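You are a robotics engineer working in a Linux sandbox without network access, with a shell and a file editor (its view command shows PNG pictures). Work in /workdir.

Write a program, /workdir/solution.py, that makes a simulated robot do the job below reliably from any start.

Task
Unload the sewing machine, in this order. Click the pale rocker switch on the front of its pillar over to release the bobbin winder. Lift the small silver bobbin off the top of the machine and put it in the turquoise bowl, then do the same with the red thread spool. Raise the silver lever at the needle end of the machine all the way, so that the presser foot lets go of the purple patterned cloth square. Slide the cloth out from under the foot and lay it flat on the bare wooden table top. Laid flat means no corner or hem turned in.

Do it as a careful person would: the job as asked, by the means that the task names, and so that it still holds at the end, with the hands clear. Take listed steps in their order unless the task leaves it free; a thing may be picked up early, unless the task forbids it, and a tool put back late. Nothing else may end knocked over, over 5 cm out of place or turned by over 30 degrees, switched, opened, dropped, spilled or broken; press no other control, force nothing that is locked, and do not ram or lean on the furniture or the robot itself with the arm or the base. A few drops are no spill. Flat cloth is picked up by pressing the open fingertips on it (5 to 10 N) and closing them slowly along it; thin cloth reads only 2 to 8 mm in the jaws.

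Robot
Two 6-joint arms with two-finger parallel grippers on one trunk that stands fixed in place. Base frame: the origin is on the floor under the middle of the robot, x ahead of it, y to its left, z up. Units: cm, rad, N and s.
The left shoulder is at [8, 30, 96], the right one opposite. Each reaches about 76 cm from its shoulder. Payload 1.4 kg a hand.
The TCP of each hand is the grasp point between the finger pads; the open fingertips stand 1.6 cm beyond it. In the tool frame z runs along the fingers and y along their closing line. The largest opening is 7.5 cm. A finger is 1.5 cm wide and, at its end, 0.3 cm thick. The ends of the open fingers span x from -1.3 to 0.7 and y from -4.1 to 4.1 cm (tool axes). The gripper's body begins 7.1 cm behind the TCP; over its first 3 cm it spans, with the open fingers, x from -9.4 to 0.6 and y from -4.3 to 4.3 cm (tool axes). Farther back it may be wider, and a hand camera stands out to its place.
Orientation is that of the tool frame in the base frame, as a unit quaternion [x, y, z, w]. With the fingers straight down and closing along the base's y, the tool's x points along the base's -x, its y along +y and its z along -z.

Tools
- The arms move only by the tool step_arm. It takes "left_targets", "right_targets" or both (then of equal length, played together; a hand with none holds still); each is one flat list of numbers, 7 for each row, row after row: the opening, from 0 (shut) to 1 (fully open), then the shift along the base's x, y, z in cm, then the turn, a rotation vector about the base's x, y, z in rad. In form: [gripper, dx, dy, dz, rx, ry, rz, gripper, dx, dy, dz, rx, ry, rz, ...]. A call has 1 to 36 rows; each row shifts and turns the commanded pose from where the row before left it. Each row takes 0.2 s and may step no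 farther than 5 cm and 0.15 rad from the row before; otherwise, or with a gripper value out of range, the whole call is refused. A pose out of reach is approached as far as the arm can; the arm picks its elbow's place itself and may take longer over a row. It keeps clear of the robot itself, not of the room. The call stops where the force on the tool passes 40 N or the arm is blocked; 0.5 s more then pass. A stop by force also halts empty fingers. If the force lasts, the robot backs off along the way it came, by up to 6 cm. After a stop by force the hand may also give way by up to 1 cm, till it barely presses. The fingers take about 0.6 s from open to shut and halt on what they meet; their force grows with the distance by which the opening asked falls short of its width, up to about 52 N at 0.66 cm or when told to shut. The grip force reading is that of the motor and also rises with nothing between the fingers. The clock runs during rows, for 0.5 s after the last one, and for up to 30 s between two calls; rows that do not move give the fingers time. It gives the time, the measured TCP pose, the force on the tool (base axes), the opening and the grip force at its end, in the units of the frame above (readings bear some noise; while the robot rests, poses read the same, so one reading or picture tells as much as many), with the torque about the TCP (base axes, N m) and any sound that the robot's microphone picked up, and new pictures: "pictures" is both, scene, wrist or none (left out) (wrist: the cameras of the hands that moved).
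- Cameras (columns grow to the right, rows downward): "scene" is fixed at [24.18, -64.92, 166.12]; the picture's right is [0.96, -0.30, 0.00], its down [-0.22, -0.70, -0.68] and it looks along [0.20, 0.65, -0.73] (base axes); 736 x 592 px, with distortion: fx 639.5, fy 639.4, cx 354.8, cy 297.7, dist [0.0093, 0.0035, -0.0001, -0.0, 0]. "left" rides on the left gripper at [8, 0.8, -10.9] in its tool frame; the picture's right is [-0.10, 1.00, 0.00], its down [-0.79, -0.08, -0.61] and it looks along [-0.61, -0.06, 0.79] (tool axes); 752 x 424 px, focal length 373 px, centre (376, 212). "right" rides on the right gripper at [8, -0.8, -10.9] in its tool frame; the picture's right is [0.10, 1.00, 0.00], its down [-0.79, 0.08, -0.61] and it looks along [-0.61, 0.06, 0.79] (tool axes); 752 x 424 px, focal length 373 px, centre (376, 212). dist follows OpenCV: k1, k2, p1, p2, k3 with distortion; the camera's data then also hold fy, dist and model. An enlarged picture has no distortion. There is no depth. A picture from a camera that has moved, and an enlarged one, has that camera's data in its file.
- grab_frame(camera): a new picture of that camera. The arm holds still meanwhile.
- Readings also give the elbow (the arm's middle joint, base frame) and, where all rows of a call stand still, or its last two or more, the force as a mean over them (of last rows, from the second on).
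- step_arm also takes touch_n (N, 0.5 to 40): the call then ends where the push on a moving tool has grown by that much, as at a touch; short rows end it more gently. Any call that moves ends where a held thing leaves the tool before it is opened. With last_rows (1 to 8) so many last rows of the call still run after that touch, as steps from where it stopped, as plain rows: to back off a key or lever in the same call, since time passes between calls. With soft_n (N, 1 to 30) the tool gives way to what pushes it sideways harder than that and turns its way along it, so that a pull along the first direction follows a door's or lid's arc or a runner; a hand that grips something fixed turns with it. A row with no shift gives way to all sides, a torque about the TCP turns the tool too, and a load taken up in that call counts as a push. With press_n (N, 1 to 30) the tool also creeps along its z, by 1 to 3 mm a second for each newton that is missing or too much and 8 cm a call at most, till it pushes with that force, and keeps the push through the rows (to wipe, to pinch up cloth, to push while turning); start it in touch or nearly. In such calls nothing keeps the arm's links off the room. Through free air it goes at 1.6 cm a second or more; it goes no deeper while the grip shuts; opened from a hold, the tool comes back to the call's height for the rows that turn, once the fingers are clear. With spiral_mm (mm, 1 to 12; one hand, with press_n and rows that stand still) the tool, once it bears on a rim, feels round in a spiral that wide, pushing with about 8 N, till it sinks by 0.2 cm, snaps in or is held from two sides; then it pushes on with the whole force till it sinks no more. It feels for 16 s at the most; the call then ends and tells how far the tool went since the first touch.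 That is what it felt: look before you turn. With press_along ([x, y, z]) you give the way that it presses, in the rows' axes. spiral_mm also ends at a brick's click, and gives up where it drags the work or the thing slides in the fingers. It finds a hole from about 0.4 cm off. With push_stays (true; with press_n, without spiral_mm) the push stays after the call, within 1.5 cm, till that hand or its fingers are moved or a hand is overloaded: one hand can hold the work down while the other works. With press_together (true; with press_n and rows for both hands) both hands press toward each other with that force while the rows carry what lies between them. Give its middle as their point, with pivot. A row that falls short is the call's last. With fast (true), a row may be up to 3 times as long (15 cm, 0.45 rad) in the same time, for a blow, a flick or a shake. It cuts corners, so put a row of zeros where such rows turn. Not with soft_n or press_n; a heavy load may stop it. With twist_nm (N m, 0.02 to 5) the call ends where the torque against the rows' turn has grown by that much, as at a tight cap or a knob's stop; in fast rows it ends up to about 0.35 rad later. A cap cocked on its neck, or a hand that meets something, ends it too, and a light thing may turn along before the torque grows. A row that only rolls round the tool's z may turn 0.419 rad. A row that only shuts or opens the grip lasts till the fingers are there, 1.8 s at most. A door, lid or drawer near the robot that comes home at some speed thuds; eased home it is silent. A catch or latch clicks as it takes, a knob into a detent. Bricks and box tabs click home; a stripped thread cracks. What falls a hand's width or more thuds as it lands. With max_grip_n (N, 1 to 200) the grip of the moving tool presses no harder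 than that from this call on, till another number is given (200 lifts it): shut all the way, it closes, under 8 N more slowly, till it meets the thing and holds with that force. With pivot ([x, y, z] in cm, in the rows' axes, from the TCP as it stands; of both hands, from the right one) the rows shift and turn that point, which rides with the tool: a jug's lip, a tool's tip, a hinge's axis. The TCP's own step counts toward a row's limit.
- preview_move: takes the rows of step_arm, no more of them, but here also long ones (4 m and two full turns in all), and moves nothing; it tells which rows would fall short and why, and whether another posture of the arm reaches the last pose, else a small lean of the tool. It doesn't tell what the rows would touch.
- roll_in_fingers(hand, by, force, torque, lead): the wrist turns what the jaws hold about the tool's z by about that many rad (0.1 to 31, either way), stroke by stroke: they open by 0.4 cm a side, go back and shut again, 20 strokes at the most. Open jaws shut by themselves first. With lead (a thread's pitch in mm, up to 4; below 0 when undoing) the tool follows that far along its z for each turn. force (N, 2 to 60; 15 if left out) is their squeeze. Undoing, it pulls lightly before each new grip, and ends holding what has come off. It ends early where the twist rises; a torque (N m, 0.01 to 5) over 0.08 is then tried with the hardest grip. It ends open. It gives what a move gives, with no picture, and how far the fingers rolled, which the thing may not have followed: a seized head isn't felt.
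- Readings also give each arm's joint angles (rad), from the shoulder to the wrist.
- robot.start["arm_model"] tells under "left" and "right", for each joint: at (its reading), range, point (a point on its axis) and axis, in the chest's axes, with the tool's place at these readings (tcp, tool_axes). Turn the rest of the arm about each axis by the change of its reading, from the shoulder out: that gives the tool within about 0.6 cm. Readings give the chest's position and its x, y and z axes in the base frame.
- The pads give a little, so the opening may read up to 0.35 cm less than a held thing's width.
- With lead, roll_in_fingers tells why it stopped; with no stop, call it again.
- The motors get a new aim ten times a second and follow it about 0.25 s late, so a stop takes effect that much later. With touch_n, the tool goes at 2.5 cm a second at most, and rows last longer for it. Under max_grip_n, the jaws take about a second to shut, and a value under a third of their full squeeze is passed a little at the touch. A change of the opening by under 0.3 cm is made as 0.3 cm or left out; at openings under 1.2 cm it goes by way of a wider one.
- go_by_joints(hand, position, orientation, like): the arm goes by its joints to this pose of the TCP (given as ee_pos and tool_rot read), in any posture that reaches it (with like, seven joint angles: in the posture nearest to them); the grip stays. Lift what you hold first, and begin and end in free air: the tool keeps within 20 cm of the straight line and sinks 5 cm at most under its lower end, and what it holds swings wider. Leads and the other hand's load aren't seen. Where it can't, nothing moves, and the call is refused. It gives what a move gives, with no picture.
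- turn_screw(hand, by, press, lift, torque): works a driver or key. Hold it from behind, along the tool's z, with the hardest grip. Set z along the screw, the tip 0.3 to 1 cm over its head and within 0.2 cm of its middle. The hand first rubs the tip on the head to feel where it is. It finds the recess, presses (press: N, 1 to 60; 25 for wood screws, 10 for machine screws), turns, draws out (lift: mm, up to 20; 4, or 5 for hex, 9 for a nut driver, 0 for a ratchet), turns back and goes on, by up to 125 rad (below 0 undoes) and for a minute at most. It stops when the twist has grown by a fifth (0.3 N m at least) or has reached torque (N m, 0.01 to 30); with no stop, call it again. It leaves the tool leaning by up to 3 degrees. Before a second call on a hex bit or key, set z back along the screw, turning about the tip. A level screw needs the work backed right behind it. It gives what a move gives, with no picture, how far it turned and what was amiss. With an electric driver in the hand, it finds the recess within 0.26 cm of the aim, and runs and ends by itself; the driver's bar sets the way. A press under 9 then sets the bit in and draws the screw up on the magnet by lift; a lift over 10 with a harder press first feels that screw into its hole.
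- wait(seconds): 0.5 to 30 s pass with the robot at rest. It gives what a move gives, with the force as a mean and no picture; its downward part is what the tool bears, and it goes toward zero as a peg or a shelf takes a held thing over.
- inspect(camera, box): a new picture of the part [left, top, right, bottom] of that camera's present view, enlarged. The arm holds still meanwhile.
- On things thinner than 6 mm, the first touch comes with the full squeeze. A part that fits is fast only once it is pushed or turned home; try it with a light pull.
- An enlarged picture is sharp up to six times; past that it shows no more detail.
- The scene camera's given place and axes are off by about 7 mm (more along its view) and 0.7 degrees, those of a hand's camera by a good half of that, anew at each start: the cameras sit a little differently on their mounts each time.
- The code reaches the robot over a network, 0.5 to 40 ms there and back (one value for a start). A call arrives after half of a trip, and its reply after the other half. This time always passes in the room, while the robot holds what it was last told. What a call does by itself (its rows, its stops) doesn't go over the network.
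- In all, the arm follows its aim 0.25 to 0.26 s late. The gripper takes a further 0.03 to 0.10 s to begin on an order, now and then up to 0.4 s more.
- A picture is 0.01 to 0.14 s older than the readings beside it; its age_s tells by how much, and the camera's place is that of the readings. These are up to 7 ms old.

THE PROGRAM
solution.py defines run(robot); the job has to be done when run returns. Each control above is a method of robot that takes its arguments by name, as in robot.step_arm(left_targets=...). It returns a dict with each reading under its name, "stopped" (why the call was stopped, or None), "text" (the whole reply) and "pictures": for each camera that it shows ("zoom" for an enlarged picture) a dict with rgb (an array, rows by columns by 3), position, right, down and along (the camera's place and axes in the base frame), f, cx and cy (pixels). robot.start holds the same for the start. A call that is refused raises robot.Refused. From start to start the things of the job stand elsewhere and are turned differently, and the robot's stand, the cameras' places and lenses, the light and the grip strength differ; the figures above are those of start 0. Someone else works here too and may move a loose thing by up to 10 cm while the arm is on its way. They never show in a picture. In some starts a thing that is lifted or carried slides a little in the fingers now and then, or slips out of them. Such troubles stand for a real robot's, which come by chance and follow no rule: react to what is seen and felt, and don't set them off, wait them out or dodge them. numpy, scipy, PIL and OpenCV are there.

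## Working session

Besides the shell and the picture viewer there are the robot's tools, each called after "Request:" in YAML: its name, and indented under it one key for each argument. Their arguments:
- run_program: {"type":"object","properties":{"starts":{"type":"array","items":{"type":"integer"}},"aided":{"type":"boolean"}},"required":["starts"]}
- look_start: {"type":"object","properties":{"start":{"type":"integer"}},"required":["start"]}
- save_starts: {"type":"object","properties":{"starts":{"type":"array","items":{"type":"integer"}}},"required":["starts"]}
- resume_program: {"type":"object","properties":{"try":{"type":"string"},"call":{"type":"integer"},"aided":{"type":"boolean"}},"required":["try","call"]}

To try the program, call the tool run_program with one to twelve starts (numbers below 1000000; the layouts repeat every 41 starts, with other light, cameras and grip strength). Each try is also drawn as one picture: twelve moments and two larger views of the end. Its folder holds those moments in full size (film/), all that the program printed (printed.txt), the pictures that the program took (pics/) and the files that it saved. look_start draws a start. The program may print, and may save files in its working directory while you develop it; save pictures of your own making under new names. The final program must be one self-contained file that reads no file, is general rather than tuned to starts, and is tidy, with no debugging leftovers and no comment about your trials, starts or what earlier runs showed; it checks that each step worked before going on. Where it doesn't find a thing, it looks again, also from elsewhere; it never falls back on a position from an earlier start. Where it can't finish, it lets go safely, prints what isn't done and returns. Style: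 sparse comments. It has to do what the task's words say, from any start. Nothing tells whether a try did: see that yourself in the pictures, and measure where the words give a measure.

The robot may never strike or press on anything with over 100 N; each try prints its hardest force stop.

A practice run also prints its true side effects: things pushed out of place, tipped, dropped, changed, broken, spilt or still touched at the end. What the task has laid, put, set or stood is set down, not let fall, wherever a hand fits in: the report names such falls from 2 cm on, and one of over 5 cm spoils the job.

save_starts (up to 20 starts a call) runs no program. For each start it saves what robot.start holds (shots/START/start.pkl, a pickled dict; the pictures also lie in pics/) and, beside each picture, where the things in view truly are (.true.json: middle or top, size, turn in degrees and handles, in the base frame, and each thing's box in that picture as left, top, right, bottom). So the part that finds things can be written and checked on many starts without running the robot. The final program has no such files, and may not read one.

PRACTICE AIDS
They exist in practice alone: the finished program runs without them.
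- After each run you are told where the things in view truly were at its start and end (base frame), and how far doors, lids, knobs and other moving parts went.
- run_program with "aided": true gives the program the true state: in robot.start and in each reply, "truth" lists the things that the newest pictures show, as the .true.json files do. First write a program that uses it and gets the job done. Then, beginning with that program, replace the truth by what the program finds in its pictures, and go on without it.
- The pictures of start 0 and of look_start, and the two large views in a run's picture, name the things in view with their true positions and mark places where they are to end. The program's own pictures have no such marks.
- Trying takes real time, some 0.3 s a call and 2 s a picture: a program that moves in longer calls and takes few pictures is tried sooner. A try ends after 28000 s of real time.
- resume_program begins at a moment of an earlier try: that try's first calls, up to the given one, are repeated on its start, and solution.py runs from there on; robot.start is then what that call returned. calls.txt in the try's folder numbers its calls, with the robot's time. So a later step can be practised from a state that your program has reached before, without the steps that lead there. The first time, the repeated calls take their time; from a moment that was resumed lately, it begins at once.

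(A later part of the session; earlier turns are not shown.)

```bash
cd /workdir; cat src/a_vision.py
```

```text
"""Unload the sewing machine: rocker, bobbin, spool, lever, cloth.

Places are kept in the machine's frame: the origin is on the table under its
middle, x runs from the needle to the hand wheel, y from front to back, z up.
The hands are guided by fitting the machine's outline in their own cameras.
"""
from functools import lru_cache
from itertools import combinations

import cv2
import numpy as np
from scipy.linalg import block_diag
from scipy.spatial import ConvexHull
from scipy.spatial.transform import Rotation
import pickle  #DEV

inv, norm = np.linalg.inv, np.linalg.norm
X, Y, Z = np.eye(3)
RNG = np.random.default_rng(0)

TABLE_HEIGHT = 76.0
TABLE_LOW, TABLE_HIGH = np.array([-108.0, -24.1, -3.0]), np.array([36.0, 25.9, 0.0])
BED_TOP = 5.5
ROCKER = np.array([11.0, -4.0, 19.0])
ROCKER_TILT = 8.0
BOBBIN_CUP = np.array([12.5, 0.0, 25.0])
SPOOL_CUP = np.array([5.0, 0.0, 25.37])
LEVER = np.array([-16.3, 1.2, 16.0])
LEVER_DOWN, LEVER_THICK = 50.0, 0.95
FOOT = np.array([-13.0, 0.0, BED_TOP])
CLOTH_SIDE, CLOTH_THICK = 12.8, 0.7
BOWL_RADIUS, BOWL_HEIGHT, BOWL_FLOOR = 5.5, 5.1, 0.4


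class Unfinished(Exception):
    pass


class Slipped(Exception):
    pass


class Blocked(Exception):
    pass


# ---------------------------------------------------------------- geometry

def turn(vector):
    return Rotation.from_rotvec(vector).as_matrix()


def rotvec(matrix):
    return Rotation.from_matrix(matrix).as_rotvec()


def pose(axes, place):
    result = np.eye(4)
    result[:3, :3], result[:3, 3] = axes, place
    return result


def shift(vector):
    return pose(np.eye(3), vector)


def apply(frame, points):
    return np.asarray(points, float) @ frame[:3, :3].T + frame[:3, 3]


def nudge(frame, change, pivot):
    spin = turn(change[3:])
    return pose(spin, pivot + change[:3] - spin @ pivot) @ frame


def offset(frame, origin, pivot):
    change = frame @ inv(origin)
    return np.r_[apply(change, pivot) - pivot, rotvec(change[:3, :3])]


def spread(cm, degrees):
    return np.diag(np.r_[np.broadcast_to(cm, 3), np.radians(np.broadcast_to(degrees, 3))] ** 2)


def spread_along(frame, cm):
    return block_diag(np.outer(frame[:3, 2], frame[:3, 2]) * cm ** 2, np.zeros((3, 3)))


def box(low, high, fillet=0.0):
    low, high = np.add(low, fillet), np.subtract(high, fillet)
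    signs = np.array(np.meshgrid([-1, 1], [-1, 1], [-1, 1])).reshape(3, -1).T
    ways = (signs[1:] + 1) / 2
    ways /= norm(ways, axis=1)[:, None]
    return np.concatenate([np.where(s > 0, high, low) + fillet * s * (ways if fillet else ways[:1]) for s in signs])


def lathe(origin, axis, rings, count=24):
    side = np.cross(axis, Y if abs(axis[1]) < 0.9 else X)
    side /= norm(side)
    angle = np.arange(count)[:, None] * 2 * np.pi / count
    circle = np.cos(angle) * side + np.sin(angle) * np.cross(axis, side)
    return np.concatenate([np.add(origin, along * axis) + radius * circle for along, radius in rings])


class Part:
    """A convex solid of one stuff."""

    def __init__(self, stuff, points):
        self.stuff, self.points = stuff, np.asarray(points, float)
        hull = ConvexHull(self.points)
        faces = hull.equations
        self.planes = np.unique(faces.round(4), axis=0)
        face, corner = np.nonzero(hull.neighbors > np.arange(len(faces))[:, None])
        other = hull.neighbors[face, corner]
        bent = np.abs(faces[face] - faces[other]).max(1) > 1e-4
        face, corner, other = face[bent], corner[bent], other[bent]
        self.ends = np.c_[hull.simplices[face, (corner + 1) % 3], hull.simplices[face, (corner + 2) % 3]]
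        self.sides, self.triangles = (faces[face], faces[other]), self.points[hull.simplices]

    def surface(self, spacing=0.7):
        found = []
        for a, b, c in self.triangles:
            count = int(max(norm(b - a), norm(c - a), norm(c - b)) / spacing) + 1
            i, j = np.nonzero(np.add.outer(np.arange(count + 1), np.arange(count + 1)) <= count)
            found.append(a + np.outer(i / count, b - a) + np.outer(j / count, c - a))
        points = np.concatenate(found)
        return points[np.unique((points / spacing).round(), axis=0, return_index=True)[1]]

    def distance(self, points):
        return (points @ self.planes[:, :3].T + self.planes[:, 3]).max(1)

    def hit(self, eye, rays):
        rate = rays @ self.planes[:, :3].T
        run = -(self.planes @ np.r_[eye, 1]) / np.where(np.abs(rate) < 1e-9, 1e-9, rate)
        near = np.where(rate < 0, run, -np.inf).max(1)
        far = np.where(rate >= 0, run, np.inf).min(1)
        return np.where((near < far) & (near > 0), near, np.inf)

    def outline(self, eye, spacing):
        """Points on the silhouette as seen from eye, with their outward normals."""
        front, back = (side @ np.r_[eye, 1] > 0 for side in self.sides)
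        a, b = self.points[self.ends[front != back].T]
        normal = np.cross(a - eye, b - eye)
        span = norm(normal, axis=1)
        normal *= (np.sign(((a - self.points.mean(0)) * normal).sum(1)) / span)[:, None]
        angle = np.arctan2(span, ((a - eye) * (b - eye)).sum(1))
        run = np.r_[0, np.cumsum(angle)]
        at = np.arange(spacing / 2, run[-1], spacing)
        i = np.searchsorted(run, at) - 1
        return a[i] + (b[i] - a[i]) * ((at - run[i]) / angle[i])[:, None], normal[i]


# ------------------------------------------------------------------ shapes

def machine_body():
    def ring(x, z, radius):
        return lathe([x, 0, z], X, [(0, radius)])
    return [
        Part('table', box(TABLE_LOW, TABLE_HIGH)),
        Part('wood', box([-21, -10.5, 0.05], [21, 10.5, 4.48], 0.8)),
        Part('enamel', box([-18.42, -8.45, 4.48], [18.42, 8.45, BED_TOP], 0.25)),
        Part('plain', box([-19.4, -8.6, BED_TOP - 0.1], [-5, 5, BED_TOP + CLOTH_THICK])),
        Part('enamel', lathe([11, 0, 0], Z, [(5.4, 4.45), (9.4, 3.1)])),
        Part('enamel', lathe([11, 0, 0], Z, [(9.4, 3.24), (20.5, 3.45)])),
        Part('enamel', np.r_[ring(-12, 20.48, 2.7), ring(0, 20.91, 2.47)]),
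        Part('enamel', np.r_[ring(0, 20.91, 2.47), ring(15.0, 20.52, 3.28)]),
        Part('enamel', box([-15.6, -2.46, 12.55], [-11.3, 2.46, 23.96], 1.0)),
        Part('chrome', lathe(SPOOL_CUP, Z, [(-1.6, 1.97), (0, 1.97)])),
        Part('chrome', lathe(BOBBIN_CUP, Z, [(-0.9, 1.43), (0, 1.43)])),
        Part('shade', lathe(SPOOL_CUP, Z, [(-1.62, 1.97), (-1.6, 1.97)])),
        Part('shade', lathe(BOBBIN_CUP, Z, [(-0.92, 1.43), (-0.9, 1.43)])),
        Part('wheel', lathe([17.37, 0, 20.3], X, [(-0.75, 5.84), (-0.35, 6.2), (0.35, 6.2), (0.75, 5.84)], 32)),
        Part('plain', box([-14.7, -5.4, 17.3], [-12.3, -2.5, 19.7])),
        Part('plain', box([9.8, -6.3, 11.8], [12.2, -3.4, 14.2])),
        Part('plain', lathe([0, 0, 14.5], X, [(21, 1.1), (28, 1.1)], 8)),
        Part('plain', box(FOOT + [-0.8, -1.6, 0.7], FOOT + [0.8, 1.6, 7.0])),
    ]


BODY = machine_body()
IRON = Part('plain', box([-58, 8.2, 0], [-30, 19.8, 15]))


def rocker_shape(tilt):
    return [Part('white', box([-0.9, -0.62, -1.4], [0.9, 0.18, 1.4], 0.2) @ turn(X * np.radians(tilt)).T + ROCKER)]


def lever_axis(angle):
    return -X * np.cos(np.radians(angle)) - Z * np.sin(np.radians(angle))


def lever_shape(angle):
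    return [Part('chrome', lathe(LEVER, lever_axis(angle), [(0, 0.39), (4.1, 0.39)], 12))]


def spool_shape():
    return [Part('red', lathe(SPOOL_CUP, Z, [(-0.8, 1.35), (2.8, 1.35)])),
            Part('cream', lathe(SPOOL_CUP, Z, [(2.8, 1.48), (3.16, 1.48)]))]


def bobbin_shape():
    return [Part('chrome', lathe(BOBBIN_CUP, Z, [(0.63, 1.01), (0.8, 1.01)]))]


def bowl_shape(place):
    rings = [(0, 2.6), (1.3, 3.8), (3.0, 4.85), (4.8, BOWL_RADIUS), (BOWL_HEIGHT, BOWL_RADIUS - 0.05)]
    return [Part('turquoise', lathe(place, Z, rings, 32))]


def finger_shapes(width):
    """Both fingers in the tool frame."""
    kink = [(0.75, -0.05, -1.28), (0.75, 0.6, -1.28), (-2.39, -0.05, -1.28), (-2.39, 0.05, -1.28)]
    tip = [(0.66, -0.05, 1.35), (0.66, 0.22, 1.35), (-0.33, -0.05, 1.35), (-1.34, -0.05, 0.37)]
    root = [(0.82, -0.05, -5.22), (0.82, 2.17, -5.22), (0.58, 2.34, -6.14), (0.58, -0.05, -6.14),
            (-4.83, -0.05, -5.22), (-4.83, 0.45, -5.22)]
    return [Part('finger', (np.array(kink + end) + Y * width / 2) * [1, side, 1])
            for side in (-1, 1) for end in (tip, root)]


@lru_cache(None)
def hand_points(width):
    """Points all over the fingers, the gripper's body and the camera, in the tool frame."""
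    finger = np.r_[box([-0.3, 0, 1.5], [0.7, 0.3, 1.6]), box([-9.1, 0, -7.1], [0.8, 2.35, -5])] + Y * width / 2
    camera = box([-1.3, -1.3, -2.6], [1.3, 1.3, 0]) @ turn(Y * 0.656) + [8, 0, -10.9]
    solids = finger, finger * [1, -1, 1], camera, box([-9.4, -4.3, -16], [0.6, 4.3, -7.1]), box([0, -1, -13], [8, 1, -12])
    return np.concatenate([Part('plain', points).surface() for points in solids])


# ------------------------------------------------------------------ seeing

# How a stuff differs from what lies behind it, in lightness, blueness and redness.
ANY = (0, 0, 0)
CONTRAST = {
    'enamel': {'room': (-1.3, 2, 0), 'table': (-0.5, 2.5, 0), 'wood': (0, 1.6, 0), 'white': (-2, 0, 0),
               'chrome': (-1, 1.5, 0), 'wheel': (-1, 1.5, 0)},
    'wood': {'room': (1.5, -1.5, 0), 'table': (1.5, -1.5, 0)},
    'white': {'enamel': (2, 0, 0)},
    'red': {'room': (0, 0, 1.8), 'table': (0, 0, 1.8), 'enamel': (0, 0, 1.8), 'chrome': (0, 0, 1.8), 'cream': (0, 0, 1.8)},
    'cream': {'room': ANY, 'table': (1.5, 0, 0), 'red': (0, 0, -1.8), 'enamel': (1.5, 0, 0)},
    'chrome': {'room': ANY, 'table': ANY, 'enamel': ANY, 'wood': ANY, 'red': (0, 0, -1.5)},
    'shade': {'chrome': (-1.2, 0, 0), 'room': (-1.2, 0, 0)},
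    'wheel': {'room': ANY},
    'turquoise': {'room': (0, 0, -1.2), 'table': (0, 0, -1.2), 'wood': (0, 0, -1.2), 'enamel': (0, 0, -1.5)},
    'finger': {'room': (-2.5, 1.5, -2.5)},
}


def colours(rgb):
    """Lightness, blueness and redness; shade and exposure leave the last two alone."""
    log = np.log(rgb + 6.0)
    return np.stack([log.mean(-1), log[..., 2] - log[..., 0], log[..., 0] - log[..., 1]], -1)


class View:
    """A picture, with the camera's pose as given (base frame) and as fitted (frame)."""

    def __init__(self, picture):
        rgb = picture['rgb']
        self.f, self.centre = float(picture['f']), np.array([picture['cx'], picture['cy']]) - 0.5
        if picture.get('dist') is not None:
            ideal = np.array([[self.f, 0, self.centre[0]], [0, self.f, self.centre[1]], [0, 0, 1]])
            real = ideal.copy()
            real[1, 1] = picture.get('fy', self.f)
            rgb = cv2.undistort(rgb, real, np.array(picture['dist'], float), None, ideal)
        axes = np.c_[picture['right'], picture['down'], picture['along']]
        self.given = pose(turn(rotvec(axes)), picture['position'])
        self.frame = self.given
        self.rgb = cv2.GaussianBlur(rgb.astype(np.float32), (0, 0), 0.8)
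        self.size = np.array(rgb.shape[1::-1])
        self.free = np.ones(rgb.shape[:2], np.uint8)
        self.raw = rgb  #DEV

    def project(self, points, frame=None):
        frame = self.frame if frame is None else frame
        local = (np.asarray(points, float) - frame[:3, 3]) @ frame[:3, :3]
        return self.centre + self.f * local[..., :2] / np.maximum(local[..., 2:], 1e-3)

    def rays(self, pixels):
        flat = (np.atleast_2d(pixels) - self.centre) / self.f
        return np.c_[flat, np.ones(len(flat))] @ self.frame[:3, :3].T

    def on_level(self, pixels, height):
        rays, eye = self.rays(pixels), self.frame[:3, 3]
        return eye + rays * (height - eye[2]) / np.minimum(rays[:, 2:], -1e-3)

    def pick(self, image, pixels):
        index = np.clip(pixels, 0, self.size - 1).round().astype(int)
        return image[index[..., 1], index[..., 0]]

    def usable(self, pixels, margin=3):
        inside = ((pixels > margin) & (pixels < self.size - 1 - margin)).all(-1)
        return inside & (self.pick(self.free, pixels) > 0)

    def cover(self, solids, frame=None, grow=4):
        mask = np.zeros_like(self.free)
        for points in solids:
            pixels = np.clip(self.project(points, frame), -5000, 5000).astype(np.int32)
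            cv2.fillConvexPoly(mask, cv2.convexHull(pixels), 1)
        return cv2.dilate(mask, np.ones((2 * grow + 1,) * 2, np.uint8)) > 0

    def purple(self):
        tone = colours(self.rgb)
        return tone[..., 2] + tone[..., 1] / 2

    def turquoise(self, strength=0.6):
        return colours(self.rgb)[..., 2] < -strength

    def blobs(self, mask, join=3, least=20):
        mask = cv2.morphologyEx((mask & (self.free > 0)).astype(np.uint8), cv2.MORPH_CLOSE,
                                cv2.getStructuringElement(cv2.MORPH_ELLIPSE, (join, join)))
        count, labels, stats, _ = cv2.connectedComponentsWithStats(mask)
        order = sorted(range(1, count), key=lambda i: -stats[i, 4])[:12]
        return [np.argwhere(labels == i)[:, ::-1].astype(float) for i in order if stats[i, 4] >= least]


class Edges:
    """The visible outline of some parts, and what the picture shows across it."""

    def __init__(self, view, frame, parts, others=(), step=5):
        self.view, self.frame, eye = view, frame, frame[:3, 3]
        found = [part.outline(eye, step / view.f) for part in parts]
        points, normals = (np.concatenate(column) for column in zip(*found))
        owner = np.repeat(np.arange(len(parts)), [len(f[0]) for f in found])
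        keep = ((points - eye) @ frame[:3, 2] > 2) & view.usable(view.project(points, frame))
        points, normals, owner = points[keep], normals[keep], owner[keep]
        solids, count = list(parts) + list(others), len(points)
        far = norm(points - eye, axis=1)
        aside = normals * (1.5 * far / view.f)[:, None]
        depth = np.array([solid.hit(eye, np.r_[points - aside, points + aside] - eye) for solid in solids])
        first = np.where(np.isfinite(depth.min(0)), depth.argmin(0), -1)
        stuffs = [solid.stuff for solid in solids] + ['room']
        contrast = [CONTRAST.get(stuffs[i], {}).get(stuffs[j]) for i, j in zip(owner, first[count:])]
        keep = (first[:count] == owner) & (depth.min(0)[count:] > 1 - 0.6 / far)
        keep &= np.array([c is not None for c in contrast], bool)
        self.points = points[keep]
        self.contrast = np.array([c for c, k in zip(contrast, keep) if k], np.float32).reshape(-1, 3)
        across = normals[keep] @ frame[:3, :2]
        self.across = across / norm(across, axis=1)[:, None]
        self.pixels = view.project(self.points, frame)

    def __len__(self):
        return len(self.points)

    def evidence(self, reach):
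        steps = np.arange(-reach - 2, reach + 3)[:, None]
        line = self.pixels[:, None] + steps * self.across[:, None]
        along = (self.across[:, ::-1] * [1, -1])[:, None]
        profile = np.mean([cv2.remap(self.view.rgb, (line + k * along).astype(np.float32), None, cv2.INTER_LINEAR,
                                     borderMode=cv2.BORDER_REPLICATE) for k in (-2, 0, 2)], 0)
        tone = colours(profile)
        change = tone[:, :-4] - tone[:, 4:]
        strength = (change * self.contrast[:, None]).sum(-1)
        unsigned = ~self.contrast.any(1)
        strength[unsigned] = 1.1 * norm(change[unsigned], axis=-1)
        return np.tanh(np.maximum(strength, 0)) * self.view.usable(line[:, 2:-2], 1), profile

    def match(self, reach):
        """How far off the true edge lies at each point, and how strong it is."""
        strength, profile = self.evidence(reach)
        steps, rows = np.arange(-reach, reach + 1), np.arange(len(self))
        best = (strength * np.exp(-0.6 * (steps / reach) ** 2)).argmax(1)
        piece = profile[rows[:, None], np.clip(best[:, None] + np.arange(-1, 6), 0, profile.shape[1] - 1)]
        slope = (np.diff(piece, axis=1) * (piece[:, -1] - piece[:, 0])[:, None]).sum(-1)
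        slope = np.maximum(slope, 0) ** 2 + 1e-6
        return steps[best] + slope @ np.arange(-2.5, 3) / slope.sum(1), strength[rows, best]

    def jacobian(self, pivot):
        axes = self.frame[:3, :3]
        local = (self.points - self.frame[:3, 3]) @ axes
        depthwise = -(self.across * local[:, :2]).sum(1) / local[:, 2]
        gain = self.view.f / local[:, 2:] * np.c_[self.across, depthwise] @ axes.T
        return -np.c_[gain, np.cross(self.points - pivot, gain)]

    def support(self, reach=3):
        if len(self) < 8:
            return 0.0
        miss, strength = self.match(reach)
        return float(np.mean((np.abs(miss) < 0.6 * reach) & (strength > 0.3)))


def rough_fit(edges, prior, pivot):
    """The best of many camera poses drawn from the prior."""
    root = np.linalg.cholesky(prior)
    gain = edges.jacobian(pivot) @ root
    reach = int(np.clip(3 * np.percentile(norm(gain, axis=1), 80), 6, 90))
    strength = edges.evidence(reach)[0].astype(np.float32)
    rows, best = np.arange(len(edges)), np.zeros((1, 6))
    for scale, count in ((1.0, 6000), (0.3, 3000), (0.12, 2000), (0.05, 1000)):
        blur = max(1.0, scale * reach / 18)
        wide = cv2.GaussianBlur(cv2.dilate(strength, np.ones((1, 2 * int(blur / 2) + 1))), (0, 1), blur)
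        wide = np.pad(wide - 0.5 * wide.mean(1, keepdims=True), ((0, 0), (1, 1)))
        tries = np.r_[best, best[RNG.integers(len(best), size=count)] + scale * RNG.standard_normal((count, 6))]
        index = np.clip((tries @ gain.T).round().astype(int) + reach + 1, 0, 2 * reach + 2)
        score = wide[rows, index].mean(1) - 0.003 * (tries ** 2).sum(1)
        best = tries[np.argsort(-score)[:max(6, int(40 * scale))]]
    return nudge(edges.frame, root @ best[0], pivot)


def fit(shots, guess, prior, pivot, others=()):
    """The camera pose that lays the parts of (view, parts) shots on their edges, the share on them, and its spread."""
    def outlines(frame, step=5):
        found = [Edges(view, frame, parts, others, step) for view, parts in shots]
        return [edges for edges in found if len(edges) >= 8]

    frame, weight_of_prior = guess, inv(prior)
    for edges in outlines(guess, 7)[:1]:
        frame = rough_fit(edges, prior, pivot)
    for reach in (10, 6, 4, 3):
        found = outlines(frame)
        if not found:
            return guess, 0.0, prior
        miss, strength = np.concatenate([edges.match(reach) for edges in found], 1)
        gain = np.concatenate([edges.jacobian(pivot) for edges in found])
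        pull, change, noise = weight_of_prior @ offset(frame, guess, pivot), np.zeros(6), reach / 3
        for _ in range(6):
            weight = strength ** 2 / (1 + ((miss - gain @ change) / noise) ** 2) ** 2 / (8 * noise ** 2)
            doubt = inv(gain.T @ (gain * weight[:, None]) + weight_of_prior)
            change = doubt @ (gain.T @ (weight * miss) - pull)
        frame = nudge(frame, change, pivot)
    return frame, float(np.mean((np.abs(miss - gain @ change) < 1.5) & (strength > 0.3))), doubt


def machine_candidates(view):
    """Likely poses of the machine in the base frame, from where its colours lie."""
    tone = colours(cv2.GaussianBlur(view.rgb, (0, 0), 2))
    blue = tone[..., 1] - np.percentile(tone[..., 1], 60)
    dark = tone[..., 0] < np.percentile(tone[..., 0], 85)
    maps = {'enamel': np.clip(blue / 0.3, -1, 1) * dark, 'wood': np.clip(-blue - 0.3, -1, 1),
            'cloth': 1.5 * np.clip(cv2.GaussianBlur(view.purple(), (0, 0), 3) / 0.3 - 0.5, 0, 1)}
    marks = {
        'enamel': [(x, 0, 20.5) for x in range(-13, 14, 3)] + [(11, 0, z) for z in (8, 11, 14, 17)]
        + [(x, y, BED_TOP) for x in (-2, 3, 16) for y in (-6, 6)] + [(-13.5, 0, 15)],
        'wood': [(x, y, 3.5) for x in range(-18, 19, 6) for y in (-9.8, 9.8)]
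        + [(x, y, 3.5) for x in (-20, 20) for y in (-5, 0, 5)],
        'cloth': [FOOT + (x, y, 0.5) for x in (-3, 1, 5) for y in (-6, -2, 2)] + [SPOOL_CUP + Z * 1.4] * 2}
    places = np.array(np.meshgrid(np.arange(20, 100, 2), np.arange(-70, 70, 2), [TABLE_HEIGHT])).reshape(3, -1).T
    found = []
    for yaw in np.radians(np.arange(0, 360, 5)):
        score = 0
        for name, points in marks.items():
            pixels = view.project(places[:, None] + np.array(points) @ turn(Z * yaw).T, view.given)
            score = score + (view.pick(maps[name], pixels) * view.usable(pixels)).mean(1)
        found.append((score.max(), pose(turn(Z * yaw), places[score.argmax()])))
    return [frame for _, frame in sorted(found, key=lambda item: -item[0])[:4]]


def find_machine(view, parts, tilt):
    """The machine's likeliest pose in the base frame and the share of its outline seen; also sets the view's frame."""
    prior, best, guesses = spread([2, 2, 1.2 * tilt], [tilt, tilt, 4]), (None, 0.0), machine_candidates(view)
    for _ in range(3):
        for guess in guesses:
            camera = inv(guess) @ view.given
            frame, support, _ = fit([(view, parts)], camera, prior + spread_along(camera, 2), Z * 10)
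            if support > best[1] and len(Edges(view, frame, parts)) > 60:
                view.frame, seen = frame, view.given @ inv(frame)
                best = pose(turn(Z * np.arctan2(seen[1, 0], seen[0, 0])), np.r_[seen[:2, 3], TABLE_HEIGHT]), support
        guesses = [best[0]] * 2 if best[1] else []
    return best


def find_bowl(view, machine):
    """The middle of the bowl's foot, or None."""
    for pixels in view.blobs(view.turquoise(), 5, 150)[:3]:
        points = view.on_level(pixels, 0.7 * BOWL_HEIGHT)
        place = np.r_[np.median(points[:, :2], 0), 0]
        if norm(place) > 60 or not 1.2 < points[:, :2].std(0).max() < 8:
            continue
        parts = bowl_shape(place)
        frame, support, _ = fit([(view, parts)], view.frame, spread([2, 2, 0.2], 0.2), place, machine)
        seen = len(Edges(view, frame, parts, machine)) * 5 / view.f * norm(place - frame[:3, 3])
        inside = view.pick(view.cover([parts[0].points], frame), pixels).mean()
        if support > 0.35 and seen > 12 and inside > 0.9:
            return apply(view.frame @ inv(frame), place) * [1, 1, 0]
    return None


def shows_bowl(view, place):
    """Whether the picture is turquoise where a bowl at that place would be."""
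    pixels = view.turquoise(0.15)[view.cover([bowl_shape(place)[0].points], grow=0) & (view.free > 0)]
    dlog('  turquoise', pixels.mean() if len(pixels) else None)  #DEV
    return len(pixels) > 200 and pixels.mean() > 0.55


def find_cloth(view):
    """Points spread over what is seen of the cloth, on the machine or on the table, or None."""
    blobs = view.blobs(view.purple() > 0.35, 9, 200)
    slope = Part('plain', np.r_[box([-23, -12.5, 0], [23, 12.5, 0.6]), box([-21, -10.5, 0], [21, 10.5, 5.0]),
                                box([-18.9, -8.9, 0], [18.9, 8.9, BED_TOP + CLOTH_THICK])])
    found, eye = [], view.frame[:3, 3]
    for pixels in blobs:
        rays = view.on_level(pixels, CLOTH_THICK) - eye
        points = eye + rays * np.minimum(slope.hit(eye, rays), 1)[:, None]
        if norm(np.median(points, 0) - [-28, -4, 0]) < 25 and (not found or norm(points.mean(0) - found[0].mean(0)) < 10):
            found.append(points)
    return np.concatenate(found) if found else None


def find_lever(view, expected):
    """The lever's angle in degrees; the expected one unless the picture speaks against it."""
    def evidence(angle):
        return Edges(view, view.frame, lever_shape(angle), BODY, 2).support(4)
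    best = max(np.arange(0, LEVER_DOWN + 1, 5), key=evidence)
    return best if evidence(best) > evidence(expected) + 0.2 else expected


def corners_of(points):
    """The four points that span the most of a flat patch, in order round it."""
    hull = points[ConvexHull(points[:, :2]).vertices]
    fours = hull[list(combinations(range(0, len(hull), 1 + len(hull) // 45), 4))]
    return fours[np.cross(fours[:, 2] - fours[:, 0], fours[:, 3] - fours[:, 1])[:, 2].argmax()]


def lies_flat(cloth):
    """Whether the cloth has the outline of a whole square."""
    square = ConvexHull(corners_of(cloth)[:, :2]).volume
    dlog('  FLAT', cloth[:, 2].max(), square / CLOTH_SIDE ** 2, ConvexHull(cloth[:, :2]).volume / square)  #DEV
    return square > 0.87 * CLOTH_SIDE ** 2 and ConvexHull(cloth[:, :2]).volume < 1.16 * square


def depth_inside(cloth):
    sides = ConvexHull(cloth[:, :2]).equations
    return -(cloth[:, :2] @ sides[:, :2].T + sides[:, 2]).max(1)


def pinch_spot(cloth):
    """A place well inside the cloth's front left corner, on the bed or on the table but not between them."""
    unbacked = np.maximum(0, np.minimum(-15.5 - cloth[:, 0], cloth[:, 0] + 24.5))
    return cloth[np.argmin(cloth[:, :2] @ [0.7, 0.7] + 3 * np.maximum(0, 3.1 - depth_inside(cloth)) + 3 * unbacked)]


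def true_diagonal(cloth):
    """Where the corner that falls short ought to be, and the corner opposite."""
    corners = corners_of(cloth)
    corners = np.roll(corners, -norm(corners - corners[:, None], axis=2).sum(1).argmin(), 0)
    sides = corners[[1, 3]] - corners[2]
    way = (sides / norm(sides, axis=1)[:, None]).sum(0)
    return corners[2] + way / norm(way) * CLOTH_SIDE * 2 ** 0.5, corners[2]
```

```bash
cd /workdir; cat src/b_hand.py
```

```text
# ------------------------------------------------------------------ moving

FULL_WIDTH = 7.5
TIP, TOE = np.array([0.0, 0.0, 1.5]), np.array([0.66, 0.0, 1.4])
TRUNK, SHOULDER_RADIUS = Part('plain', box([-20, -40, 0], [17, 40, 85.3])), 6.0
OBSTACLES = BODY[1:3] + BODY[4:] + lever_shape(0) + [IRON]
STIFFNESS = np.array([80, 80, 80, 10, 10, 10])
JOINT_DOUBT = np.diag(np.radians([1, 1.5, 1.5, 2, 2, 2.5]) ** 2)
MACHINE_DOUBT, LOCAL_DOUBT = spread([2, 2, 1], [0.5, 0.5, 2]), spread(0.3, 0.6)


def facing(swing, pitch, roll=0):
    """Tool axes: fingers swung from the frame's y toward -x, pitched down and rolled, in degrees."""
    level = np.array([-Z, -X, Y]).T
    return turn(Z * np.radians(swing)) @ turn(-X * np.radians(pitch)) @ level @ turn(Z * np.radians(roll))


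def placed(axes, point, on_tool=(0, 0, 0)):
    return pose(axes, point - axes @ on_tool)


def between(start, end):
    return np.r_[end[:3, 3] - start[:3, 3], rotvec(end[:3, :3] @ start[:3, :3].T)]


def pieces(step, cm, rad):
    return int(max(norm(step[:3]) / cm, norm(step[3:]) / rad)) + 1


class Arm:
    """The joint model, to tell what a hand can reach and to allow for friction."""

    def __init__(self, start, side):
        model, joints = start['arm_model'][side], [0, 1, 3, 4, 5, 6]
        chest = pose(np.array(start['chest axes']).T, start['chest position'])
        self.rest = np.array(model['at'])[joints]
        self.low, self.high = np.array(model['range'])[joints].T
        self.points = apply(chest, np.array(model['point'])[joints])
        self.axes = np.array(model['axis'])[joints] @ chest[:3, :3].T
        self.tool = chest @ pose(turn(rotvec(np.array(model['tool_axes']).T)), model['tcp'])
        upper, lower = np.diff(self.points[1:4], axis=0)
        self.low[2] = self.rest[2] - np.arccos(upper @ lower / norm(upper) / norm(lower)) + 0.05

    def forward(self, angles):
        link, points, axes = np.eye(4), [], []
        for point, axis, spin in zip(self.points, self.axes, turn(self.axes * (angles - self.rest)[:, None])):
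            points.append(apply(link, point))
            axes.append(link[:3, :3] @ axis)
            link = link @ pose(spin, point - spin @ point)
        return link @ self.tool, np.array(points), np.array(axes)

    def solve(self, target, angles):
        """The joint angles nearest to a pose, and by how much they miss it."""
        for _ in range(40):
            tool, points, axes = self.forward(angles)
            error = between(tool, target) * [1, 1, 1, 20, 20, 20]
            if norm(error) < 0.005:
                break
            gain = np.c_[np.cross(axes, tool[:3, 3] - points), 20 * axes].T
            step = np.linalg.solve(gain.T @ gain + np.eye(6), gain.T @ error)
            angles = np.clip(angles + step * min(1, 0.4 / np.abs(step).max()), self.low, self.high)
        return angles, norm(error)

    def slack(self, target):
        """How far the joints stay from their ends at this pose in rad; below zero if out of reach."""
        angles, miss = self.solve(target, self.rest)
        if miss > 0.03:
            return -miss / 20
        return min(np.min((angles - self.low) * [1, 1, 0.4, 1, 1, 1]), np.min(self.high - angles))

    def give(self, angles, force):
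        """How far each joint yields in rad when the fingertips push with that force."""
        tool, points, axes = self.forward(angles)
        return np.cross(axes, apply(tool, TIP) - points) @ force / 100 / STIFFNESS

    def friction(self, place):
        """How far each joint trails its command in rad; at the shoulder that grows with the reach."""
        return np.array([3.3, 0.18 * norm((place - self.points[1])[:2]), 7, 7, 3.3, 4.5]) / 1000


class Hand:
    """One hand, moved in the machine's frame, with what its camera has shown of its true pose."""

    def __init__(self, robot, side):
        self.robot, self.side, self.arm = robot, side, Arm(robot.start, side)
        self.lag, self.slid, self.give, self.stickiness = np.zeros(6), np.zeros(6), np.zeros(6), np.ones(6)
        self.note(robot.start)
        self.mount = self.given_mount = inv(self.reading) @ View(robot.start['pictures'][side]).given
        self.machine, self.looked, self.shots = np.eye(4), self.reading, []
        self.faults, self.doubt = np.zeros(18), block_diag(JOINT_DOUBT, MACHINE_DOUBT, LOCAL_DOUBT)
        self.opening, self.holding, self.heard = FULL_WIDTH, 0.0, ''

    def note(self, reply):
        self.reply = reply
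        axes = Rotation.from_quat(reply[self.side + '_tool_rot']).as_matrix()
        self.reading = pose(axes, reply[self.side + '_ee_pos'])
        self.width = reply[self.side + '_grip_width']
        self.angles = self.arm.solve(self.reading, np.delete(reply[self.side + '_joint angles'], 2))[0]

    def effects(self, angles):
        """How the tool's pose is changed by the faults: offsets of the joints and of the machine, and a local rest."""
        tool, points, axes = self.arm.forward(angles)
        place, points, axes = apply(inv(self.machine), tool[:3, 3]), apply(inv(self.machine), points), axes @ self.machine[:3, :3]
        whole = np.eye(6)
        whole[:3, 3:] = np.cross(np.eye(3), place).T
        return np.c_[np.c_[np.cross(axes, place - points), axes].T, whole, np.eye(6)]

    def placing(self, reading, angles=None):
        read = inv(self.machine) @ reading
        return nudge(read, self.effects(self.angles if angles is None else angles) @ self.faults, read[:3, 3])

    def as_read(self, target, angles=None):
        return self.machine @ nudge(target, -self.effects(self.angles if angles is None else angles) @ self.faults, target[:3, 3])

    @property
    def tool(self):
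        return self.placing(self.reading)

    def slack(self, *targets):
        """The least room at these poses, from the joints' ends and from the robot's own body."""
        poses = [self.as_read(target) for target in targets]
        points = np.concatenate([apply(target, hand_points(FULL_WIDTH)) for target in poses])
        room = min(TRUNK.distance(points).min(), norm(points - self.arm.points[1], axis=1).min() - SHOULDER_RADIUS)
        return min(room / 10, *map(self.arm.slack, poses))

    def clearance(self, targets, obstacles):
        points = np.concatenate([apply(target, hand_points(width)) for target in targets for width in (self.opening, 1)])
        return min(part.distance(points).min() for part in obstacles)

    def choose(self, options, poses, enough=0.15, obstacles=()):
        """The first option whose poses are well within reach and clear of the obstacles, else the best one."""
        rated = []
        for option in options:
            targets = poses(*option)
            room = self.clearance(targets, obstacles) / 10 if obstacles else 1
            rated.append((min(room, self.slack(*targets)), option))
            if rated[-1][0] > enough:
                break
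        dlog('  chose', max(rated, key=lambda item: item[0]))  #DEV
        return max(rated, key=lambda item: item[0])[1]

    def watch(self, point, distance, angles):
        """Go to where the camera has the point in plain view, ahead of the fingers."""
        def poses(swing, pitch):
            return [placed(facing(swing, pitch), point, apply(self.mount, distance * (Z - 0.28 * Y)))]
        self.move(*poses(*self.choose(angles, poses, 0.2, OBSTACLES)), within=2.0)

    def bearing(self, point):
        """The swing at which the fingers point straight away from the shoulder."""
        away = point - apply(inv(self.machine), self.arm.points[0])
        return np.degrees(np.arctan2(-away[0], away[1]))

    def error(self, target):
        tool = self.tool
        return target[:3, 3] - tool[:3, 3], np.degrees(norm(rotvec(target[:3, :3] @ tool[:3, :3].T)))

    def play(self, steps, openings=None, **options):
        openings = np.full(len(steps), self.opening) if openings is None else openings
        rows = np.c_[openings / FULL_WIDTH, steps].ravel().tolist()
        self.note(self.robot.step_arm(**{self.side + '_targets': rows}, **options))
        dev_step(self, steps, options)  #DEV
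        stopped = self.reply['stopped']
        self.heard += str(self.reply.get('heard') or '')
        if stopped:
            self.unwind()
        if self.holding and (self.width < self.holding or 'left the tool' in str(stopped)):
            self.holding = 0.0
            raise Slipped
        return stopped

    def travel(self, *targets, pace=3.0, free=True, **options):
        """Go through the poses on straight lines, each joint led by its lag; in free air a stop is an error."""
        steps, last, angles, lag = [], self.tool, self.angles, self.lag
        aim = self.arm.forward(angles + lag)[0]
        for target in targets:
            way = between(last, target)
            count = pieces(way, pace, 0.1)
            for part in np.arange(1, count + 1)[:, None] / count * way:
                read = self.as_read(nudge(last, part, last[:3, 3]), angles)
                ahead, band = self.arm.solve(read, angles)[0], self.stickiness * self.arm.friction(read[:3, 3])
                angles, lag = ahead, np.clip(0.4 * lag + (ahead - angles) * band / 0.001, -band, band)
                aim, before = self.arm.forward(angles + lag)[0], aim
                step = between(before, aim)
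                steps += [step / pieces(step, 4.9, 0.145)] * pieces(step, 4.9, 0.145)
            last = target
        steps += [np.zeros(6)] * 2
        for first in range(0, len(steps), 36):
            stopped = self.play(steps[first:first + 36], **options)
            if stopped and free:
                raise Blocked
            if stopped:
                return stopped
        short = angles - self.angles
        if free:
            lesson = np.clip(short / band, -1, 1) * (lag - self.slid) / band * (np.abs(lag) > 0.9 * band)
            self.stickiness = np.clip(self.stickiness * (1 + [0.04, 0.12, 0.04, 0, 0, 0] * lesson), 0.6, 2.2)
        self.slid = np.where(np.abs(lag) > 0.9 * band, lag, self.slid)
        self.lag = np.clip(lag + short, -band, band) if free else lag + short
        dlog('      err', self.error(targets[-1])[0], 'dq', 1e3 * short.round(4), 'lag', (1e3 * self.lag).round(), self.stickiness[:3])  #DEV
        return None

    def lean(self, force, rows=4, steady=False):
        """Push with that force where the fingertips bear, leading the soft joints so that they don't skid."""
        force = self.machine[:3, :3] @ force
        last, self.give = self.give, self.arm.give(self.angles, force)
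        aims = [self.arm.forward(self.angles + last + part * (self.give - last))[0] for part in np.linspace(0, 1, rows + 1)]
        steps = [step / pieces(step, 4.9, 0.145) for step in map(between, aims, aims[1:]) for _ in range(pieces(step, 4.9, 0.145))]
        options = dict(press_n=norm(force), press_along=list(force / norm(force))) if steady else {}
        return self.play(steps + [np.zeros(6)] * 2, **options)

    def unwind(self):
        """Note that the hand has caught up with its command."""
        self.lag, self.give = np.zeros(6), np.zeros(6)

    def next_aim(self, goal, within):
        """Where to go to get nearer to the goal, or None if the hand is near enough."""
        gap, angle = self.error(goal)
        trimmed = self.trimmed(gap)
        if angle > 4 or norm(gap) > max(1.4, within) or norm(between(trimmed, goal)[:3]) > max(0.35, within):
            return goal
        return trimmed if norm(self.error(trimmed)[0]) > within else None

    def move(self, *targets, pace=3.0, within=0.6):
        """Travel, then make up for what the soft joints have left over."""
        if len(targets) > 1:
            self.travel(*targets, pace=pace)
        for _ in range(6):
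            aim = self.next_aim(targets[-1], within)
            if aim is None:
                break
            self.travel(aim, pace=pace)
            if 'out of reach' in self.reply['text']:
                break

    def back_off(self):
        """Draw back from whatever the hand has run into."""
        tool = self.tool
        self.travel(shift(Z - 5 * tool[:3, 2]) @ tool, pace=1.5, free=False)

    def trimmed(self, gap):
        """The pose shifted by about that much with the light joints, since the shoulder sticks and slips."""
        tool, points, axes = self.arm.forward(self.angles)
        gain = np.cross(axes, tool[:3, 3] - points).T
        change = np.linalg.solve(gain.T @ gain + np.diag([20, 1e4, 18, 3, 4, 20]) ** 2, gain.T @ self.machine[:3, :3] @ gap)
        return self.placing(self.arm.forward(self.angles + change)[0])

    def grip(self, opening, **options):
        self.opening = opening
        self.play([np.zeros(6)] * 3, **options)
        return self.width

    def pinch(self, force):
        """Press the open fingertips on cloth and close them slowly along it."""
        self.lean(-Z * force)
        openings, self.opening = np.r_[np.linspace(self.opening, 0, 12), 0, 0], 0
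        self.play([np.zeros(6)] * 14, openings, max_grip_n=200)
        self.lean(np.zeros(3))
        return self.width

    def smooth(self, force):
        """Open the fingertips slowly while they press, to spread the pinched fold again."""
        self.lean(-Z * force)
        openings, self.opening = np.linspace(1.3, 5, 9), 5
        self.play([np.zeros(6)] * 9, openings)
        self.lean(np.zeros(3))

    def release(self, opening):
        self.holding = 0.0
        self.grip(opening)

    def silhouette(self):
        """Solids round the arm's links and the hand, in the base frame."""
        points, cube = self.arm.forward(self.angles)[1], box([-4, -4, -4], [4, 4, 4], 2.5)
        return [np.r_[a + cube, b + cube] for a, b in zip(points, points[1:])] + [apply(self.reading, hand_points(FULL_WIDTH))]

    def picture(self, held=()):
        view = View(self.robot.grab_frame(camera=self.side)['pictures'][self.side])
        side = max(4.6, self.width / 2 + 2.6)
        own = [part.points for part in finger_shapes(self.width)] + [box([-9, -side, -8], [0.9, side, -5.9])]
        view.free[view.cover(own + list(held), self.mount)] = 0
        view.frame = self.tool @ self.mount
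        return view

    def look(self, parts, held=(), others=()):
        """A picture with its camera placed on the parts' outline; the hand's pose is set right by it."""
        kept = np.exp(-0.05 - norm(between(self.looked, self.reading) * [1, 1, 1, 20, 20, 20]) / 40)
        fade, effects = np.r_[np.ones(12), np.full(6, kept)], self.effects(self.angles)
        self.faults, self.doubt, self.looked = self.faults * fade, self.doubt * np.outer(fade, fade), self.reading
        self.doubt[12:, 12:] += (1 - kept ** 2) * LOCAL_DOUBT
        view, tool, prior = self.picture(held), self.tool, effects @ self.doubt @ effects.T
        frame, support, left = fit([(view, parts)], view.frame, prior, tool[:3, 3], others)
        if support < 0.55:
            more = spread(0.8, 2)
            wider = fit([(view, parts)], view.frame, prior + more, tool[:3, 3], others)
            if wider[1] > max(support + 0.12, 0.45):
                frame, support, left = wider
                prior, self.doubt[12:, 12:] = prior + more, self.doubt[12:, 12:] + more
        change = between(tool, frame @ inv(self.mount))
        view.fitted = support > min(0.3 + 0.2 * norm(change[:3]), 0.55) and len(Edges(view, frame, parts, others)) > 40
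        if view.fitted:
            gain = self.doubt @ effects.T @ inv(prior)
            self.faults += gain @ change
            self.doubt -= gain @ (prior - left) @ gain.T
            view.frame = frame
        view.support, view.prior = support, prior  #DEV
        dev_look(self, view, parts, support, tool)  #DEV
        return view

    def guide(self, target, parts, within=0.15, tries=5):
        """Move to a pose by sight; tells whether the hand was seen to be there."""
        for _ in range(tries):
            self.move(target, pace=1.5, within=0.7 * within)
            if self.look(parts).fitted and self.next_aim(target, within) is None:
                return True
        return False

    def calibrate(self):
        """Find how the camera sits on the hand from the outline of the fingers, here and where it was done before."""
        for opening in (FULL_WIDTH, 2.5):
            self.grip(opening)
            view = View(self.robot.grab_frame(camera=self.side)['pictures'][self.side])
            view.free[320:] = 0
            self.shots.insert(0, (view, finger_shapes(self.width)))
        given, best = self.given_mount, (self.mount, 0.25)
        prior = spread(0.35, 0.3) + spread_along(given, 0.8)
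        for first in range(len(self.shots)):
            found = fit(self.shots[first:] + self.shots[:first], given, prior, given[:3, 3])
            best = max(best, found, key=lambda item: item[1])
        mount, support = best[:2]  #DEV
        dev_mount(self, self.shots[:2], mount, support)  #DEV
        self.mount = best[0]
```

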